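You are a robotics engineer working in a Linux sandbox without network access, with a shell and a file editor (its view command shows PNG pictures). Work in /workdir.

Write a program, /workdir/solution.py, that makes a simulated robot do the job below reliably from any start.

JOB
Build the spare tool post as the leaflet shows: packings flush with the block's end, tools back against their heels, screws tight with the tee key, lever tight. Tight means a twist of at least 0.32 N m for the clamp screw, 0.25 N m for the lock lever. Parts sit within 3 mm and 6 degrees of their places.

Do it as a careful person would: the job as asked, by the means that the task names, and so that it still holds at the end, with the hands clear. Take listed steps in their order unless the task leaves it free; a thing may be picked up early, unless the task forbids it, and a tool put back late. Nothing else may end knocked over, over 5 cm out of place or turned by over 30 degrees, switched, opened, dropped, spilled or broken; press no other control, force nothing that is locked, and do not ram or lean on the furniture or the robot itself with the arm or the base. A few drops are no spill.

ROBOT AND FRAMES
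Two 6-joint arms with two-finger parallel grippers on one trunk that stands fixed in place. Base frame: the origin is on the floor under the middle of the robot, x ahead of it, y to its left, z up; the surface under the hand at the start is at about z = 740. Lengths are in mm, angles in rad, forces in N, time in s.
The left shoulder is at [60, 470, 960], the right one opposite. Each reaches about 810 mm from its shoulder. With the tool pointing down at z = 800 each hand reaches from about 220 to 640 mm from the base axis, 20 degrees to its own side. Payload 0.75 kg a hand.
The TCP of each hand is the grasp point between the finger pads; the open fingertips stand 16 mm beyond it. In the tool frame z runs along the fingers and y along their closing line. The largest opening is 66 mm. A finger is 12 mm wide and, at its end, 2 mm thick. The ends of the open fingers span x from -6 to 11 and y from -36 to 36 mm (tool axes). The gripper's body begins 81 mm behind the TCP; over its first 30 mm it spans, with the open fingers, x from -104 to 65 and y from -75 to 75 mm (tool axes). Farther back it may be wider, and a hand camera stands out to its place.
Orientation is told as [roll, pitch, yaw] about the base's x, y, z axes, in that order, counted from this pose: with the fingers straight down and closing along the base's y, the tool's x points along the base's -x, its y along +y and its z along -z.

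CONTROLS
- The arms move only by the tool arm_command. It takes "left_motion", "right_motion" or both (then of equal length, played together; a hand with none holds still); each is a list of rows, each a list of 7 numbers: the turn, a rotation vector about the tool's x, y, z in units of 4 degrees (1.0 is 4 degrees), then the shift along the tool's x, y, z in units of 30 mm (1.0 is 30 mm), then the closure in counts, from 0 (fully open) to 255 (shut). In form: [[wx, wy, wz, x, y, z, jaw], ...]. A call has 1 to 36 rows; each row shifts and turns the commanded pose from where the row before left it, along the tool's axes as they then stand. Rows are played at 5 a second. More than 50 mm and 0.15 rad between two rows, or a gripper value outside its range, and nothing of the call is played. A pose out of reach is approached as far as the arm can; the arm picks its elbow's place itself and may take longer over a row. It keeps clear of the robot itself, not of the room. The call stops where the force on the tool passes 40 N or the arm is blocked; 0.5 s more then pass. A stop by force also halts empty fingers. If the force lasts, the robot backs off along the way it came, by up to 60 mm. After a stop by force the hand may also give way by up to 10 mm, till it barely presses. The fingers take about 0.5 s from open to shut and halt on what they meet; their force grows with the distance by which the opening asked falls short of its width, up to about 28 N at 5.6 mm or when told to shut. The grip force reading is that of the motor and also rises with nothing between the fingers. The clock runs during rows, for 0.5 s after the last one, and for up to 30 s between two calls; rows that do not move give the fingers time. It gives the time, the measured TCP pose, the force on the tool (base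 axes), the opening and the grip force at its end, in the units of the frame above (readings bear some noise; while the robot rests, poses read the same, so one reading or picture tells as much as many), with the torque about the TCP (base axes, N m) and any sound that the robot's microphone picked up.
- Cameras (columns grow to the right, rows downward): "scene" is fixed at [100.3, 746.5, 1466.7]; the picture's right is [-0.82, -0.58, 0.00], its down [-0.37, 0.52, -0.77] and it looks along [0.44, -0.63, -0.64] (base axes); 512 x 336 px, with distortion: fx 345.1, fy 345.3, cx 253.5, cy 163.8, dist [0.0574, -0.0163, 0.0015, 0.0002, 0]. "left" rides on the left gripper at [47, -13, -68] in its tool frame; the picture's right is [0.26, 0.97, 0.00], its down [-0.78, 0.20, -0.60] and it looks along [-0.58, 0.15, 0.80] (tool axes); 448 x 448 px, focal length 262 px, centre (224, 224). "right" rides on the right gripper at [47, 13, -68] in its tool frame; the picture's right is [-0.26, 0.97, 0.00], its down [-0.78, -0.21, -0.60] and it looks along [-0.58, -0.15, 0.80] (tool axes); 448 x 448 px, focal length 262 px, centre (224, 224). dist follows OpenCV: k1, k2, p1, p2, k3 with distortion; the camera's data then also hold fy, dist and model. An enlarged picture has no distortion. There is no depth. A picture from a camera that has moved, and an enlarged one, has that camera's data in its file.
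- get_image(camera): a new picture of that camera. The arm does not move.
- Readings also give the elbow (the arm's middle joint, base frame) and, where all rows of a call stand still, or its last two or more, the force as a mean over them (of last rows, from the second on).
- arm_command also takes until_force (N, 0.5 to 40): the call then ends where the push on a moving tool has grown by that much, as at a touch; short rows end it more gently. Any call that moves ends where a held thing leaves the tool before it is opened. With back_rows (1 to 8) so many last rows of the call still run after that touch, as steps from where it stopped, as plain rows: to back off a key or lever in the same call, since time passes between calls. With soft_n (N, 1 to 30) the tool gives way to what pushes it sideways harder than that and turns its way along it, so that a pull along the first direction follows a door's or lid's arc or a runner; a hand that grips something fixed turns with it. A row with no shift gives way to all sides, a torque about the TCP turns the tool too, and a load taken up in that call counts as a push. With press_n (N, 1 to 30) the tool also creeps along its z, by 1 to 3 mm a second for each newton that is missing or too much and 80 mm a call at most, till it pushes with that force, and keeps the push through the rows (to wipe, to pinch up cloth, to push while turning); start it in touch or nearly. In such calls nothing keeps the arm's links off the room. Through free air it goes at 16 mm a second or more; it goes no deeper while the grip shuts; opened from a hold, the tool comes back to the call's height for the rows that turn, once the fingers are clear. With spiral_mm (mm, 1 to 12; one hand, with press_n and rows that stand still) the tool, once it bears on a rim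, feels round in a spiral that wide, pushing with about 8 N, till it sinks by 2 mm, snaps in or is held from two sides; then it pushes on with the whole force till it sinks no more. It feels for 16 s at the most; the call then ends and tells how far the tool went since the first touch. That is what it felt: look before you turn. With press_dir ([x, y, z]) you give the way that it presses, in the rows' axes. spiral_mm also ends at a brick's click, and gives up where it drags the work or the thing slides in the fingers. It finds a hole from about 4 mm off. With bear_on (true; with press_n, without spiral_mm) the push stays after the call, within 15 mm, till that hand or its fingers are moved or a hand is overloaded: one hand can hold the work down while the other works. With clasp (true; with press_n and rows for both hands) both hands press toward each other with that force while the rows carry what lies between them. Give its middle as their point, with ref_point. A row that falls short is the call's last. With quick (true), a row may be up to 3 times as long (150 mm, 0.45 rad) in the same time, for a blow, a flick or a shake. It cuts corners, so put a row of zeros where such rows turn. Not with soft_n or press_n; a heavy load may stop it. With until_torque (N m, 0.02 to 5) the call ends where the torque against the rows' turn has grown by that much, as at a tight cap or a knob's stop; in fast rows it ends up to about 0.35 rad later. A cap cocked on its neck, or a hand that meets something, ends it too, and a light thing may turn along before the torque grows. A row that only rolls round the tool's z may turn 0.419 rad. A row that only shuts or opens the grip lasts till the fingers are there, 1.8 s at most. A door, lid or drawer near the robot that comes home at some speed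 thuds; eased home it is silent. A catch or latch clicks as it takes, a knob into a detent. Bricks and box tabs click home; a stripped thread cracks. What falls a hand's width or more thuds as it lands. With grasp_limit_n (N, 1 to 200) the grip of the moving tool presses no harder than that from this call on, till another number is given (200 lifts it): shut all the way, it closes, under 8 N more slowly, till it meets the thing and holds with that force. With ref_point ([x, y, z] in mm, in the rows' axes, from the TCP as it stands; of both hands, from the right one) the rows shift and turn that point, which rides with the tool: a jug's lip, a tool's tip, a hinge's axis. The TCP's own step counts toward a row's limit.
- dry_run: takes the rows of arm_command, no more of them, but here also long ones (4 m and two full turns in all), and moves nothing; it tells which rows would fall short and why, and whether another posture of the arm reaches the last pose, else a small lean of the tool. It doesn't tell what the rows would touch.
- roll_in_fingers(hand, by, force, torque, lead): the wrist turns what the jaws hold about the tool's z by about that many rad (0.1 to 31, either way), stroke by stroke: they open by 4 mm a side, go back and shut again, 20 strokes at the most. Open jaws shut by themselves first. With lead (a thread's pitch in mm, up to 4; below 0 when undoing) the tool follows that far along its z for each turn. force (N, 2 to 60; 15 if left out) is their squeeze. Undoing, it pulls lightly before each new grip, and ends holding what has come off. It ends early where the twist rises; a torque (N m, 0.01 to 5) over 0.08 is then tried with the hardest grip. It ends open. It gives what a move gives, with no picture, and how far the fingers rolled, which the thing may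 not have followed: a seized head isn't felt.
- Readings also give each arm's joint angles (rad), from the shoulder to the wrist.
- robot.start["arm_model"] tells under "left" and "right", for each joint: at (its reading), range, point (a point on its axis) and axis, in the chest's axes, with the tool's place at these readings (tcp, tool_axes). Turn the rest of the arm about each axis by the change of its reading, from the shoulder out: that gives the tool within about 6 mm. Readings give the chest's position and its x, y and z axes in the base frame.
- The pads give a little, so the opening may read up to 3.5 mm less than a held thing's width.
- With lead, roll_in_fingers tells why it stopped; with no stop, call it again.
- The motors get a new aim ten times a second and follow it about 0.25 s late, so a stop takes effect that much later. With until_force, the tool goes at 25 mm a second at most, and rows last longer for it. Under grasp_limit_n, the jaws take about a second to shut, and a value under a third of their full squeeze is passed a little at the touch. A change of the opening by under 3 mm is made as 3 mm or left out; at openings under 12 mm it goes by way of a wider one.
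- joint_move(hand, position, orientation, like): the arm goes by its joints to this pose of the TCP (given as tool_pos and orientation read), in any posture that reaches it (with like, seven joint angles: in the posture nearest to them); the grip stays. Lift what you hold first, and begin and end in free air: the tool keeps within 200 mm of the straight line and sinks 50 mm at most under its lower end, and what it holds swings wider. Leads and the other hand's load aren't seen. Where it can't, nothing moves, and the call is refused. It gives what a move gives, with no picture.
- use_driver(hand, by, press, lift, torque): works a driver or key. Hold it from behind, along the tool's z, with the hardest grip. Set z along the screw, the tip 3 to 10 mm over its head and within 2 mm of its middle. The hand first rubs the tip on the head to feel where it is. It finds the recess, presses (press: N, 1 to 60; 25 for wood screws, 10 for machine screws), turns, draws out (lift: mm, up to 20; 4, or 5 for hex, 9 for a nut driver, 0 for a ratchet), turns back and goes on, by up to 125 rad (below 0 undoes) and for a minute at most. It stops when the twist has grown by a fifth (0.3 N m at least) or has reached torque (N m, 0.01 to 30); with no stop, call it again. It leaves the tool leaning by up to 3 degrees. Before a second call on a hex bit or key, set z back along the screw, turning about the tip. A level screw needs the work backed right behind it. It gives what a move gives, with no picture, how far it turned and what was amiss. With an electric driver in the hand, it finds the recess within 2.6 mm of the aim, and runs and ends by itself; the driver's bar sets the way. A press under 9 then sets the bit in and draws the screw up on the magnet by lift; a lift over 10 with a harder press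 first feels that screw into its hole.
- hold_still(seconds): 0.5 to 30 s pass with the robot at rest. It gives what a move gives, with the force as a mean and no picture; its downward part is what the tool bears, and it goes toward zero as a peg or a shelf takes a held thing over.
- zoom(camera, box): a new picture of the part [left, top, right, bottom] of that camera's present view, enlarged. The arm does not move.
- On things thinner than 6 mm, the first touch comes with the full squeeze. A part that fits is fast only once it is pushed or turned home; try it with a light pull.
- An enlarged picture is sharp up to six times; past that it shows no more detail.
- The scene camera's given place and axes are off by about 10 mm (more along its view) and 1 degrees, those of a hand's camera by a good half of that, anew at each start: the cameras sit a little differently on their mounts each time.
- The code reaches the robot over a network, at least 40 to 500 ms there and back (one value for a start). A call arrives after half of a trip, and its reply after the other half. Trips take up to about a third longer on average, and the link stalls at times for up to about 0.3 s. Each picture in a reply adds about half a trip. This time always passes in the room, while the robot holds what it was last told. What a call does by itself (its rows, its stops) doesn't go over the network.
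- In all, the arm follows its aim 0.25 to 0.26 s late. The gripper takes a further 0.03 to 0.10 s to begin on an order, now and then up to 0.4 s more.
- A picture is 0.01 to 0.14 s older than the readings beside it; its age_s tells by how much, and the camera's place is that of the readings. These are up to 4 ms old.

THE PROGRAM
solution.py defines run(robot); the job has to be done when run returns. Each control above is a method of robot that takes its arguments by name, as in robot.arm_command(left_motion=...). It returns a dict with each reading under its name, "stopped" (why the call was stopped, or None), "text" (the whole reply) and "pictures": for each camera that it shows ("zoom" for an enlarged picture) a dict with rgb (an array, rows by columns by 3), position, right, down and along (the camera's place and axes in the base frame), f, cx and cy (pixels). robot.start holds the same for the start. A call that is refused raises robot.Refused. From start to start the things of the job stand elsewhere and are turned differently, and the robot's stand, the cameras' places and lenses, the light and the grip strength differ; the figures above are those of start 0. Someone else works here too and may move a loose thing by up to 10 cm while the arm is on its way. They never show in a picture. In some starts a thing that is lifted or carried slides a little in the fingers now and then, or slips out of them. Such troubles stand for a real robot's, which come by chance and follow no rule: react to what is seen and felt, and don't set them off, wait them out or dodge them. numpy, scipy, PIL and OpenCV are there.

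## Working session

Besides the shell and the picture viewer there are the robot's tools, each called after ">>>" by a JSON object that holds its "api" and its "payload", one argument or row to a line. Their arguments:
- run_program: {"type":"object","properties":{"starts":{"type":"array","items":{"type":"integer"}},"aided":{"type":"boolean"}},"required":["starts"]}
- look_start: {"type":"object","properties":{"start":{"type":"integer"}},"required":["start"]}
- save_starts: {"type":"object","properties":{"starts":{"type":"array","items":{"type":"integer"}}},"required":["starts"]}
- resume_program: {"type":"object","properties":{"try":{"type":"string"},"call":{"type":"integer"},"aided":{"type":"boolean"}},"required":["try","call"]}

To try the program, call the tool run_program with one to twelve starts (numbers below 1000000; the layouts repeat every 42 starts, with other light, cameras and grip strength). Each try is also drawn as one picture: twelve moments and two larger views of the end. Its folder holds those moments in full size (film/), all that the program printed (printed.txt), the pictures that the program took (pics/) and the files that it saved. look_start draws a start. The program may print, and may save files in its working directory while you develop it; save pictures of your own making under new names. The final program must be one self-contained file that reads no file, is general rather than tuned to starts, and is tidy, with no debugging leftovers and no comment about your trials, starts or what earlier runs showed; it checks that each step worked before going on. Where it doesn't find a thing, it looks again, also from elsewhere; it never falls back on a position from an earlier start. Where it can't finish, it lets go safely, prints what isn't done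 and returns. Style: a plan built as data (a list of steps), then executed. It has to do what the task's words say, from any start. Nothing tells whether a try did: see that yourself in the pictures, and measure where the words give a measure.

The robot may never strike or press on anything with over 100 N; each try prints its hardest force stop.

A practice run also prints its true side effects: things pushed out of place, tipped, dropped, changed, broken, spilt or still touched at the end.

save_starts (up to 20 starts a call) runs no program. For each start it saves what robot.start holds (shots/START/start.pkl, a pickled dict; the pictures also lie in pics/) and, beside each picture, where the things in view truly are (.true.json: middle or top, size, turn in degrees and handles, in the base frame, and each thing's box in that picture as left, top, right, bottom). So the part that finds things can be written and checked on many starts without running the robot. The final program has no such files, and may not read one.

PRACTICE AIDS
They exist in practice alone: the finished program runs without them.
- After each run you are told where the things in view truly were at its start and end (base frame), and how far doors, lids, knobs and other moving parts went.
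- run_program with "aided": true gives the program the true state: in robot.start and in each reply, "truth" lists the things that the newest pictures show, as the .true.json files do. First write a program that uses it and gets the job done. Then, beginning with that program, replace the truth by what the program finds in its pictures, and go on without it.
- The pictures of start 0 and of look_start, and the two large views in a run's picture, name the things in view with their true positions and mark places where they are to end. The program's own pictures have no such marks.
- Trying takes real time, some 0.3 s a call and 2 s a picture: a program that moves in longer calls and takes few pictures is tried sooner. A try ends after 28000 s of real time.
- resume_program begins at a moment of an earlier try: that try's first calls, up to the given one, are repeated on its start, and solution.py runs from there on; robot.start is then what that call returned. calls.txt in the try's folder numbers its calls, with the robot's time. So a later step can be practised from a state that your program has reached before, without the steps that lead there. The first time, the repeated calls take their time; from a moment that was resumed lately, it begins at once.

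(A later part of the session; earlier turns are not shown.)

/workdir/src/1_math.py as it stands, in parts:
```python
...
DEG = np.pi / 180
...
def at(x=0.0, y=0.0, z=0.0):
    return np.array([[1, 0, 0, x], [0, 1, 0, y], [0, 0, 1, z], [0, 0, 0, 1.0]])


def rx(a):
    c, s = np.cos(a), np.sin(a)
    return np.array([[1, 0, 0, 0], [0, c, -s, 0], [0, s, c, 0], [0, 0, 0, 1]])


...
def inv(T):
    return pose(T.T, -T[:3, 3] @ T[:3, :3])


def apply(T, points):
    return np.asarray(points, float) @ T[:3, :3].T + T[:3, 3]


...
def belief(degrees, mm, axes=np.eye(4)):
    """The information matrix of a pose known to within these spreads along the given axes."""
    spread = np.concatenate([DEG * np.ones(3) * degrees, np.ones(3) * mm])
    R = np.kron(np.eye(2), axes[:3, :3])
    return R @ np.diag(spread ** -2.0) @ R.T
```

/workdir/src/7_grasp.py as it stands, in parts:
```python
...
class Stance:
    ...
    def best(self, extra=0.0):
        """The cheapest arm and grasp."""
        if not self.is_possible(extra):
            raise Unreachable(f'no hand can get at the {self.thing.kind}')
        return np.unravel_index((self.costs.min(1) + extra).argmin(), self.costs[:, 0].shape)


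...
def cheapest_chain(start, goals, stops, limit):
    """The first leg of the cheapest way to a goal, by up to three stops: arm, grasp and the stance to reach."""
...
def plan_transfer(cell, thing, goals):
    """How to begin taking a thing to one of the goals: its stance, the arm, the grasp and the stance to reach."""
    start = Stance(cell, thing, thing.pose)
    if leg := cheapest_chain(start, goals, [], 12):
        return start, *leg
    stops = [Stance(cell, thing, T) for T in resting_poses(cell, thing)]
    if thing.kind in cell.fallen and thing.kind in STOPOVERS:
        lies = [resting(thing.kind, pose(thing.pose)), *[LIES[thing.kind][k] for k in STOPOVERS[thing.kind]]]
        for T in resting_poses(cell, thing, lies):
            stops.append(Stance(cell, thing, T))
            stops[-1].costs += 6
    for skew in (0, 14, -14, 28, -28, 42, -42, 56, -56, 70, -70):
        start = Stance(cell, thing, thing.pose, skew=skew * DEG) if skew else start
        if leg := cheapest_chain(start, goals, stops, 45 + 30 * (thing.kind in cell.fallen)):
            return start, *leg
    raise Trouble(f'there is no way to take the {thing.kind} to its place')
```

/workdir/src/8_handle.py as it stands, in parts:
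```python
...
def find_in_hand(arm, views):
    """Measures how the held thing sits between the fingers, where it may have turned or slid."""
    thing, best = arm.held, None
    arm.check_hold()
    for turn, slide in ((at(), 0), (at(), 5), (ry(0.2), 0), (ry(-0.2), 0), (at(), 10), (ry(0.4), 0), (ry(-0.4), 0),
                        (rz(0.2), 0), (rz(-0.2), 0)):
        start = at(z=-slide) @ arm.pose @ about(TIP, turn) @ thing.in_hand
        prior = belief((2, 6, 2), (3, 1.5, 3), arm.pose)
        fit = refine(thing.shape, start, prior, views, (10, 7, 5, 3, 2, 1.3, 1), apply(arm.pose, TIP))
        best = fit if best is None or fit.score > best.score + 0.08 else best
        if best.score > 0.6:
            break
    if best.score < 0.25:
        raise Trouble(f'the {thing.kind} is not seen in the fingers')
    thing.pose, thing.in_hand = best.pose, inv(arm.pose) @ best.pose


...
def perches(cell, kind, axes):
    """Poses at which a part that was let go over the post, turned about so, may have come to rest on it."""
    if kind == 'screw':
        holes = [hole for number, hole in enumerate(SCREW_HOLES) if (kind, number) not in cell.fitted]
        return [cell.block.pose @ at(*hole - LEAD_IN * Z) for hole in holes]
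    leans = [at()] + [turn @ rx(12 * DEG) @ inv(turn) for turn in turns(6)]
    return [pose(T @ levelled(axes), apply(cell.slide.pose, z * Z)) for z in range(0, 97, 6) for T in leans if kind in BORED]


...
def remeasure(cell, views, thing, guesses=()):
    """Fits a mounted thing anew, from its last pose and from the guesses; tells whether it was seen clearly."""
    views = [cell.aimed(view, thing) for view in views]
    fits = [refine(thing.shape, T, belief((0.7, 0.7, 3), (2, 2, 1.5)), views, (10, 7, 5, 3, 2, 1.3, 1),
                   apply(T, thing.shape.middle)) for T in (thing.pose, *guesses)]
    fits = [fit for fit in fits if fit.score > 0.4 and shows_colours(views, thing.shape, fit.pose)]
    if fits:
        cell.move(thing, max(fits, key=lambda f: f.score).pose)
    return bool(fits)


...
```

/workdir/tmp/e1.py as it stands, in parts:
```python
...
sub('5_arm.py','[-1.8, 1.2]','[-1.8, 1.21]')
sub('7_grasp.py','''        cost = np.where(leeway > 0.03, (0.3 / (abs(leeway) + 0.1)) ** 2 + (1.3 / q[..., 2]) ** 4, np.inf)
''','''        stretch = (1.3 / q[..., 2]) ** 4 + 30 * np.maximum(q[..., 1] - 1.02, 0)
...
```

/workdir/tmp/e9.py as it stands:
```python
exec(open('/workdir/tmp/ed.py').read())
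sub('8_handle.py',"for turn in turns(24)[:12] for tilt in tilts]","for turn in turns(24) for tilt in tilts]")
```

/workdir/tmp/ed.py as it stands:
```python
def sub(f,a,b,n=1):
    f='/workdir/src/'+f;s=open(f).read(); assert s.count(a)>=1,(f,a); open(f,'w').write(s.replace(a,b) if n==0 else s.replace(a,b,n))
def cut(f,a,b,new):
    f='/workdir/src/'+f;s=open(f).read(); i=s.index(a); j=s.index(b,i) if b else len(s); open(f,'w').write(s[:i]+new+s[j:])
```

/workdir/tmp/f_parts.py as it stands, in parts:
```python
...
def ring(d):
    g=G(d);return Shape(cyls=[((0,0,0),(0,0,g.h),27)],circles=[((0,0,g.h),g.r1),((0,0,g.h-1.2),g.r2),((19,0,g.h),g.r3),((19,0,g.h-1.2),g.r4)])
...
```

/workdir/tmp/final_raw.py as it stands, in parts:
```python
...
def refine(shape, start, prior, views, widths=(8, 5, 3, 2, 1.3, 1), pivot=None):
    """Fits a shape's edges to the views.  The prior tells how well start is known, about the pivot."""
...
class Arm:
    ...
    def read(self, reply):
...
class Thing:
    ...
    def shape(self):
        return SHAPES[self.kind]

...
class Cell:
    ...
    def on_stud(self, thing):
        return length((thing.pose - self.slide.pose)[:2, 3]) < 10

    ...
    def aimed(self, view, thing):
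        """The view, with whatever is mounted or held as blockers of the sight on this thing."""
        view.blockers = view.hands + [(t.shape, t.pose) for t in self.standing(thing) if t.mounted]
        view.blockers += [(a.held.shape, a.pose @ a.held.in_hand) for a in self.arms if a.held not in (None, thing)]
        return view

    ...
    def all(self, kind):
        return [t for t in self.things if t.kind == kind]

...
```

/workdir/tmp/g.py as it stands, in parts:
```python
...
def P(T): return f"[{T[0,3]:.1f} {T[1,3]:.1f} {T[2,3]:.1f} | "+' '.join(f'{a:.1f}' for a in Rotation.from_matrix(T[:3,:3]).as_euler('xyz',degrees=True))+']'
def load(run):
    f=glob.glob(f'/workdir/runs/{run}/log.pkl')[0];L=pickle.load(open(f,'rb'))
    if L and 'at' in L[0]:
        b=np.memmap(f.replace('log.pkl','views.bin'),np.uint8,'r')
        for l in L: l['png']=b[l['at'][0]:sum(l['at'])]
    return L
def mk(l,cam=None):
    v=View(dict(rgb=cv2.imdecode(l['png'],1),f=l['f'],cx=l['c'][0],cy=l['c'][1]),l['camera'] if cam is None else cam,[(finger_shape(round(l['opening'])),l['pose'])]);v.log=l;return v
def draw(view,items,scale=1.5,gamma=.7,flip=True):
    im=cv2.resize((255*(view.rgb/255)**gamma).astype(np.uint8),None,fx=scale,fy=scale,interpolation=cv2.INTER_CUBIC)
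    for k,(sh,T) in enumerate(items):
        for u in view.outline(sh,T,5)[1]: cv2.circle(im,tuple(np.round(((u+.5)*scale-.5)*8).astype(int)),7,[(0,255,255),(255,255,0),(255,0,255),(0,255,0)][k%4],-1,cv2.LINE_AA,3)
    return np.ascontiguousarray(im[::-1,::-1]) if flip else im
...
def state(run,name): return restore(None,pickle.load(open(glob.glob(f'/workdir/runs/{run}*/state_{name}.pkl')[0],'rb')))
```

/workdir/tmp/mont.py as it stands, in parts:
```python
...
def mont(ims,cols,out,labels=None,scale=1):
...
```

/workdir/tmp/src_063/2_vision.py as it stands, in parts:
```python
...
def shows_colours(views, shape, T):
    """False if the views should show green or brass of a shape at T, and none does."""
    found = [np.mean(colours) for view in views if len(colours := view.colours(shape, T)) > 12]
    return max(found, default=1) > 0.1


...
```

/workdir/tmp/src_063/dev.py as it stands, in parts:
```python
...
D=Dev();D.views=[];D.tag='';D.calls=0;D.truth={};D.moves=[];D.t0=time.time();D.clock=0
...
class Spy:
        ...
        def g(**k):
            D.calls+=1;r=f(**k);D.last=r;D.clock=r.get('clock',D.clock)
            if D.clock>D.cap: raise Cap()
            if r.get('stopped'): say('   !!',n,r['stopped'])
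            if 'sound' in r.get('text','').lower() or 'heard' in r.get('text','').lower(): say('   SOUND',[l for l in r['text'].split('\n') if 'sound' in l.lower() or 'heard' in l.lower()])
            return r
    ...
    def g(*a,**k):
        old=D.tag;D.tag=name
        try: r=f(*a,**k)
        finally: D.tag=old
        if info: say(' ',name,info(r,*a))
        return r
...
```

```bash
cd /workdir && python - <<'EOF'
import sys; sys.path.insert(0,'tmp')
from ed import sub,cut
sub('8_handle.py','if best.score < 0.25:','if best.score < 0.34:')
sub('7_grasp.py','''        if leg := cheapest_chain(start, goals, stops, 45 + 30 * (thing.kind in cell.fallen)):
''','''        ends = (goals, stops) if abs(skew) < 30 else (stops, [])
        if leg := cheapest_chain(start, *ends, 45 + 30 * (thing.kind in cell.fallen)):
''')
sub('7_grasp.py','''    """How to begin taking a thing to one of the goals: its stance, the arm, the grasp and the stance to reach."""
''','''    """How to begin taking a thing to one of the goals: its stance, the arm, the grasp and the stance to reach.

    A thing that has to be pinched far askew is first set down somewhere else.
    """
''')
EOF
cat > tmp/t5.py <<'EOF'
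exec(open('/workdir/tmp/g.py').read())
import time
def say(*a): pass
c=state('065_start27',3);L=load('065_start27');ring=c.all('ring')[0];sl=c.all('sleeve')[0]
def views(*calls):
    V=[]
    for l in L:
        if l['call'] in calls:
            v=mk(l);v.hands=list(v.blockers);v.camera=l['fits'][-1][5];V.append(v)
    return V
print('sleeve',P(sl.pose),'slide',P(c.slide.pose))
V=views(151,152);T=[l for l in L if l['call']==152][0]['fits'][-1][1];print('ring',P(T))
for v in V: c.aimed(v,sl);v.blockers=v.blockers+[(ring.shape,T)]
f=refine(sl.shape,sl.pose,belief((.7,.7,3),(2,2,.5)),V,(10,7,5,3,2,1.3,1),sl.middle);print('sleeve fit',P(f.pose),f.score)
for calls in((168,169),(172,173),(177,178)):
    ring.pose=T;V=views(*calls);t=time.time()
    print(remeasure(c,V,ring,perches(c,'ring',T)),P(ring.pose),time.time()-t)
    ring.pose=at(z=-40)@T;print('   at()',remeasure(c,V,ring,perches(c,'ring',at())),P(ring.pose))
    for k in ('collar','washer','block'):
        t=Thing(k,perches(c,k,at())[59]);print('   ',k,remeasure(c,V,t,perches(c,k,at())))
EOF
python tmp/t5.py
```

```text
sleeve [464.7 -65.4 794.3 | -0.0 0.1 0.5] slide [463.7 -65.9 793.7 | 0.0 0.0 0.5]
ring [464.1 -65.6 847.0 | 0.2 0.0 0.2]
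sleeve fit [464.1 -66.0 795.0 | -0.1 0.2 0.5] 0.8217762578559478
False [464.1 -65.6 847.0 | 0.2 0.0 0.2] 2.8209314346313477
   at() False [464.1 -65.6 807.0 | 0.2 0.0 0.2]
    collar False
    washer False
    block False
False [464.1 -65.6 847.0 | 0.2 0.0 0.2] 2.531869411468506
   at() False [464.1 -65.6 807.0 | 0.2 0.0 0.2]
    collar False
    washer False
    block False
False [464.1 -65.6 847.0 | 0.2 0.0 0.2] 2.555408477783203
   at() False [464.1 -65.6 807.0 | 0.2 0.0 0.2]
    collar False
    washer False
    block False
```

```bash
cd /workdir && sed -n '/^def shows_colours/,/^$/p' src/2_vision.py; cat >> tmp/t5.py <<'EOF'
print('----')
ims=[]
for calls in((168,169),(172,173),(177,178)):
    V=[c.aimed(v,ring) for v in views(*calls)]
    for prior in (belief((0.7, 0.7, 3), (2, 2, 1.5)),belief((3, 3, 3), (2, 2, 1.5))):
        F=sorted([refine(ring.shape,U,prior,V,(10,7,5,3,2,1.3,1),apply(U,ring.shape.middle)) for U in perches(c,'ring',T)],key=lambda f:-f.score)
        print([(round(f.score,2),f.points,shows_colours(V,ring.shape,f.pose),P(f.pose)) for f in F[:2]])
    ims+=[draw(v,[(ring.shape,F[0].pose)],0.75) for v in V]
mont(ims,3,'tmp/m.png',['']*6)
EOF
python tmp/t5.py | sed -n '/----/,$p'
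```

```text
def shows_colours(views, shape, T):
    """False if the views should show green or brass of a shape at T, and none does."""
    found = [np.mean(colours) for view in views if len(colours := view.colours(shape, T)) > 12]
    return max(found, default=1) > 0.1

----
[(np.float64(0.33), 243, True, '[465.4 -66.6 840.5 | 6.2 11.1 -1.2]'), (np.float64(0.32), 245, True, '[465.7 -66.4 837.9 | 6.2 11.6 2.1]')]
[(np.float64(0.81), 245, True, '[463.3 -66.2 837.9 | 6.8 20.6 -0.3]'), (np.float64(0.8), 246, True, '[463.3 -66.2 837.9 | 6.8 20.6 -0.2]')]
[(np.float64(0.35), 244, True, '[462.8 -65.8 834.8 | 6.4 10.3 1.3]'), (np.float64(0.35), 243, True, '[465.0 -66.8 841.4 | 6.0 10.9 0.1]')]
[(np.float64(0.82), 245, True, '[463.2 -66.3 838.0 | 6.5 20.7 -0.6]'), (np.float64(0.81), 246, True, '[463.2 -66.3 838.0 | 6.7 20.7 -0.3]')]
[(np.float64(0.31), 246, True, '[467.9 -66.3 836.5 | 6.3 11.8 2.9]'), (np.float64(0.3), 246, True, '[465.4 -66.0 840.5 | 6.0 11.2 0.4]')]
[(np.float64(0.77), 244, True, '[463.5 -66.0 837.6 | 6.3 20.5 0.1]'), (np.float64(0.77), 244, True, '[463.5 -66.0 837.6 | 6.1 20.5 -0.1]')]
```

View /workdir/tmp/m.png

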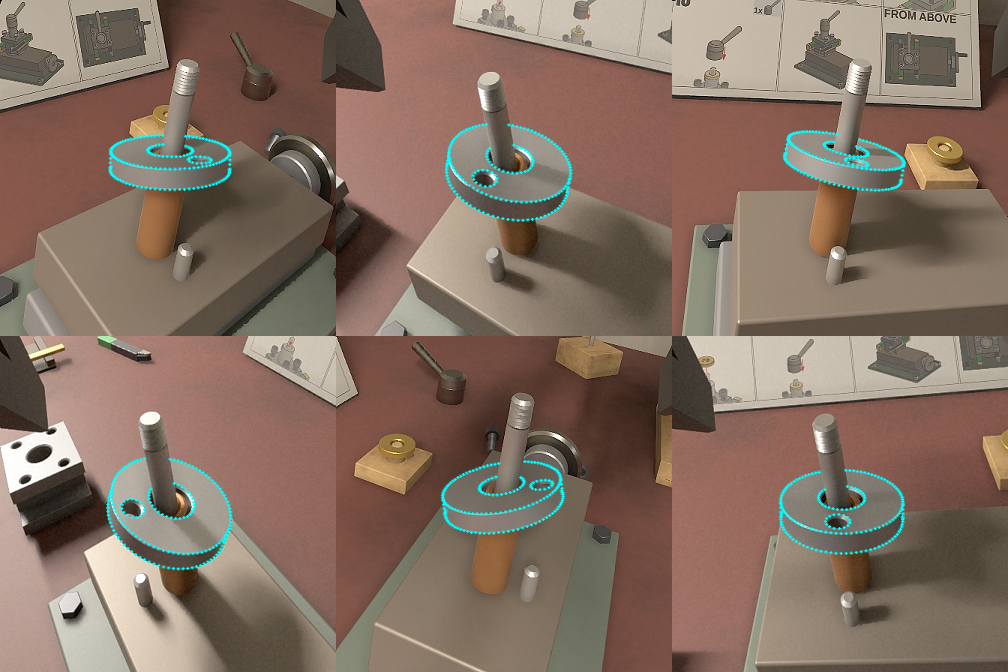

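```bash
cd /workdir && python - <<'EOF'
import sys; sys.path.insert(0,'tmp')
from ed import sub,cut
sub('8_handle.py','''    """Fits a mounted thing anew, from its last pose and from the guesses; tells whether it was seen clearly."""
    views = [cell.aimed(view, thing) for view in views]
    fits = [refine(thing.shape, T, belief((0.7, 0.7, 3), (2, 2, 1.5)), views, (10, 7, 5, 3, 2, 1.3, 1),
''','''    """Fits a thing anew, from its last pose and from the guesses; tells whether it was seen clearly."""
    views, tilt = [cell.aimed(view, thing) for view in views], 3 if cell.on_stud(thing) and not thing.mounted else 0.7
    fits = [refine(thing.shape, T, belief((tilt, tilt, 3), (2, 2, 1.5)), views, (10, 7, 5, 3, 2, 1.3, 1),
''')
sub('8_handle.py','turn @ rx(12 * DEG) @ inv(turn)','turn @ rx(15 * DEG) @ inv(turn)')
EOF
python tmp/t5.py | sed -n '4,/----/p' | cut -c1-100; for s in 20 21 22 23 24 25 28 29; do echo "-- $s"; ./L 065_start$s | awk '/check slot 1/{f=1} /look at the socket of screw 1/{f=0} f' | grep " off " | sed 's/ None//; s/^ *[0-9]* [0-9]*s off //' | uniq | tr '\n' ';'; echo;  ./L 065_start$s | grep " yaw " | sed 's/ None//' | tr '\n' ';'; echo; done
```

```text
True [463.3 -66.2 837.9 | 6.8 20.6 -0.2] 2.710195302963257
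   at() True [463.3 -66.2 837.9 | 6.8 20.6 -0.3]
    collar False
    washer False
    block False
True [463.2 -66.3 838.0 | 6.5 20.8 -0.7] 2.7339630126953125
   at() True [463.2 -66.3 838.0 | 6.5 20.8 -0.7]
    collar False
    washer False
    block False
True [463.5 -66.0 837.6 | 6.3 20.5 0.1] 2.704298496246338
   at() True [463.5 -66.0 837.6 | 6.3 20.5 0.1]
    collar False
    washer False
    block False
----
-- 20
tool 0 [0. 0.32 2.1];packing 0 [-1.38 -0.2 2.31];tool 1 [0. 0.01 2.79];packing 1 [-1.95 -0.46 2.11];
1560 3818s yaw -4.315174910261558;1574 3847s yaw 0.7566928919828786;
-- 21
tool 0 [0.01 -0.1 0.75];packing 0 [-0.77 -0.23 1.24];tool 1 [0. -0.39 0.55];packing 1 [-0.54 -0.47 2.37];
1115 2738s yaw -4.199984958740823;1129 2768s yaw 0.6468468656520868;
-- 22
tool 0 [0. -0.23 0.67];packing 0 [-1.46 0.08 1.44];tool 1 [0. 0.04 0.09];packing 1 [0.03 -0.56 1.];
1236 2710s yaw -4.347999312431196;1249 2734s yaw 0.9683873373704779;
-- 23
tool 0 [0.23 -0.63 0.19];packing 0 [-0.75 0.64 -0.16];tool 1 [0. -0.96 0.35];packing 1 [-0.55 0.25 0.94];
1068 2721s yaw -4.624915101576188;1083 2752s yaw 1.5380509747641387;
-- 24
tool 0 [1.12 1.03 1.42];packing 0 [0.03 -0.3 1.72];tool 1 [0. -0.16 -0.04];packing 1 [-1.35 -0.12 1.51];
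1609 3587s yaw -4.400474566393288;1622 3612s yaw 0.4851760483225353;
-- 25
tool 0 [0.33 -0.42 0.26];packing 0 [0.47 0.22 0.14];tool 1 [0. 0.07 0.45];packing 1 [-0.85 -0.36 0.94];
1185 2677s yaw -4.393462122748787;1197 2697s yaw 2.115954383691785;1211 2717s yaw -1.7524174610589367;
-- 28
tool 0 [1.61 -0.09 1.47];tool 0 [0.04 -0.11 1.1];packing 0 [-0.02 0.23 1.19];tool 1 [0. -0.47 0.67];packing 1 [-1.09 -0.54 1.66];
1067 2409s yaw -4.2106884309961705;1080 2434s yaw 1.9776159843449073;
-- 29
tool 0 [1.68 -0.95 -0.09];tool 1 [0. -0.34 -0.3];packing 1 [0.83 -0.23 0.73];
1346 3008s yaw -4.535235873105312;1359 3033s yaw 1.0722637629173801;
```

```bash
cd /workdir && cat > tmp/t6.py <<'EOF'
import glob,re
for d in sorted(glob.glob('runs/06[45]_*')):
    step='';R={}
    for l in open(d+'/log.txt'):
        if '#####' in l: step=l.split('#####')[1].strip()
        m=re.search(r' off (\w+) (\d) \[\s*(\S+)\s+(\S+)\s+(\S+)\s*\]',l)
        if m: R.setdefault((m[1],int(m[2])),{}).setdefault(step,[]).append(float(m[3]))
    row=[]
    for s in (0,1):
        p=R.get(('packing',s),{});t=R.get(('tool',s),{})
        g=lambda D,k,i:f"{D[k][i]:5.1f}" if k in D else '    -'
        row.append(f"P {g(p,f'put packing {s+1} in',-1)} -> {g(p,f'put tool {s+1} in',-1)} -> {g(p,f'check slot {s+1}',-1)}  T {g(t,f'put tool {s+1} in',-1)} -> {g(t,f'check slot {s+1}',-1)}")
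    print(d[5:].ljust(13),' | '.join(row))
EOF
python tmp/t6.py
```

```text
064_start126  P   0.6 ->   0.8 ->   1.4  T   2.0 ->   0.0 | P  -1.0 ->  -0.6 ->  -0.4  T   0.0 ->   0.0
064_start127  P     - ->     - ->     -  T     - ->     - | P     - ->     - ->     -  T     - ->     -
064_start129  P  -0.9 ->  -1.1 ->  -0.2  T   0.0 ->   0.4 | P  -0.1 ->  -0.1 ->  -0.3  T   0.5 ->   0.2
064_start133  P   0.2 ->  -0.3 ->  -0.3  T   0.2 ->   0.1 | P  -0.3 ->  -0.2 ->  -1.0  T   0.0 ->   0.0
064_start134  P   0.9 ->  -0.5 ->   0.0  T   1.1 ->   0.1 | P  -0.1 ->  -0.7 ->  -0.7  T   0.0 ->   0.0
064_start136  P   0.3 ->  -0.6 ->   0.3  T   0.1 ->   0.0 | P  -0.2 ->  -0.4 ->  -0.1  T   0.0 ->   0.0
064_start138  P  -0.8 ->  -1.2 ->  -0.4  T   2.1 ->   1.6 | P  -0.4 ->  -0.8 ->  -1.4  T   0.0 ->   0.0
064_start139  P  -0.8 ->  -0.9 ->   0.9  T   1.2 ->   0.8 | P  -0.2 ->   1.2 ->   1.6  T   0.0 ->   0.0
064_start140  P  -0.5 ->  -0.2 ->   0.4  T   0.0 ->   0.1 | P  -0.1 ->  -0.3 ->   0.5  T   0.0 ->   0.0
064_start142  P  -0.3 ->  -0.3 ->   1.5  T   0.0 ->   0.0 | P  -0.1 ->  -1.0 ->  -0.7  T   0.4 ->   0.0
065_start20   P  -0.1 ->  -0.6 ->  -1.4  T   0.0 ->   0.0 | P  -0.6 ->  -1.8 ->  -1.9  T   0.0 ->   0.0
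065_start21   P  -0.7 ->  -0.6 ->  -0.8  T   0.0 ->   0.0 | P  -0.0 ->  -0.0 ->  -0.5  T   0.0 ->   0.0
065_start22   P  -0.6 ->  -0.5 ->  -1.5  T   0.0 ->   0.0 | P  -0.1 ->  -0.2 ->   0.0  T   0.0 ->   0.0
065_start23   P   1.3 ->  -0.8 ->  -0.8  T   0.8 ->   0.2 | P  -0.3 ->  -0.3 ->  -0.6  T   0.0 ->   0.0
065_start24   P   0.2 ->  -0.0 ->   0.0  T   0.1 ->   1.1 | P  -0.3 ->  -1.1 ->  -1.4  T   0.2 ->   0.0
065_start25   P   0.5 ->   0.1 ->   0.5  T   0.1 ->   0.3 | P  -0.3 ->  -0.5 ->  -0.8  T   0.0 ->   0.0
065_start26   P  -0.3 ->  -1.1 ->     -  T   0.0 ->     - | P  -0.2 ->  -0.5 ->     -  T   0.7 ->     -
065_start27   P     - ->     - ->     -  T     - ->     - | P     - ->     - ->     -  T     - ->     -
065_start28   P  -0.0 ->   0.0 ->  -0.0  T   2.2 ->   0.0 | P  -0.1 ->  -0.5 ->  -1.1  T   0.0 ->   0.0
065_start29   P   0.2 ->   0.2 ->     -  T   0.2 ->   1.7 | P  -0.2 ->  -0.1 ->   0.8  T   0.0 ->   0.0
```

```bash
cd /workdir && ls && wc -l src/* && cat build.sh && cat R && cat exp/full.py
```

```text
L
R
build.sh
exp
pics
runs
shots
solution.py
src
start0
tmp
   155 src/1_math.py
   320 src/2_vision.py
   160 src/3_parts.py
   145 src/4_find.py
   294 src/5_arm.py
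   292 src/6_cell.py
   200 src/7_grasp.py
   490 src/8_handle.py
   406 src/9_turn.py
   181 src/9_zplan.py
   111 src/dev.py
  2754 total
#!/bin/bash
cd /workdir
if [ "$1" = final ]; then
python - <<'PY'
import re,glob
s=''.join(open(f).read() for f in sorted(glob.glob('/workdir/src/[0-9]_*.py')))
s='\n'.join(l for l in s.split('\n') if not re.match(r'\s*(say|keep)\(',l))
s=re.sub(r'\n+(# -{20,})',r'\n\n\n\1',s)
open('/workdir/solution.py','w').write(s.rstrip('\n')+'\n')
PY
else cat src/[0-9]_*.py src/dev.py "$@" > solution.py; fi
python -c "import ast;ast.parse(open('solution.py').read())" && wc -l solution.py
#!/bin/bash
# R run state 'first step'
cd /workdir; echo "RUN,STATE,FROM='$1','$2','$3'" > exp/cfg.py; ./build.sh exp/cfg.py exp/r.py; python tmp/undef.py solution.py; python -c "
import pickle;print('call',pickle.load(open('/workdir/runs/$1/state_$2.pkl','rb'))['call'])"
def experiment(robot):
    D.cap=5200
    execute(Cell(robot), PLAN)
```

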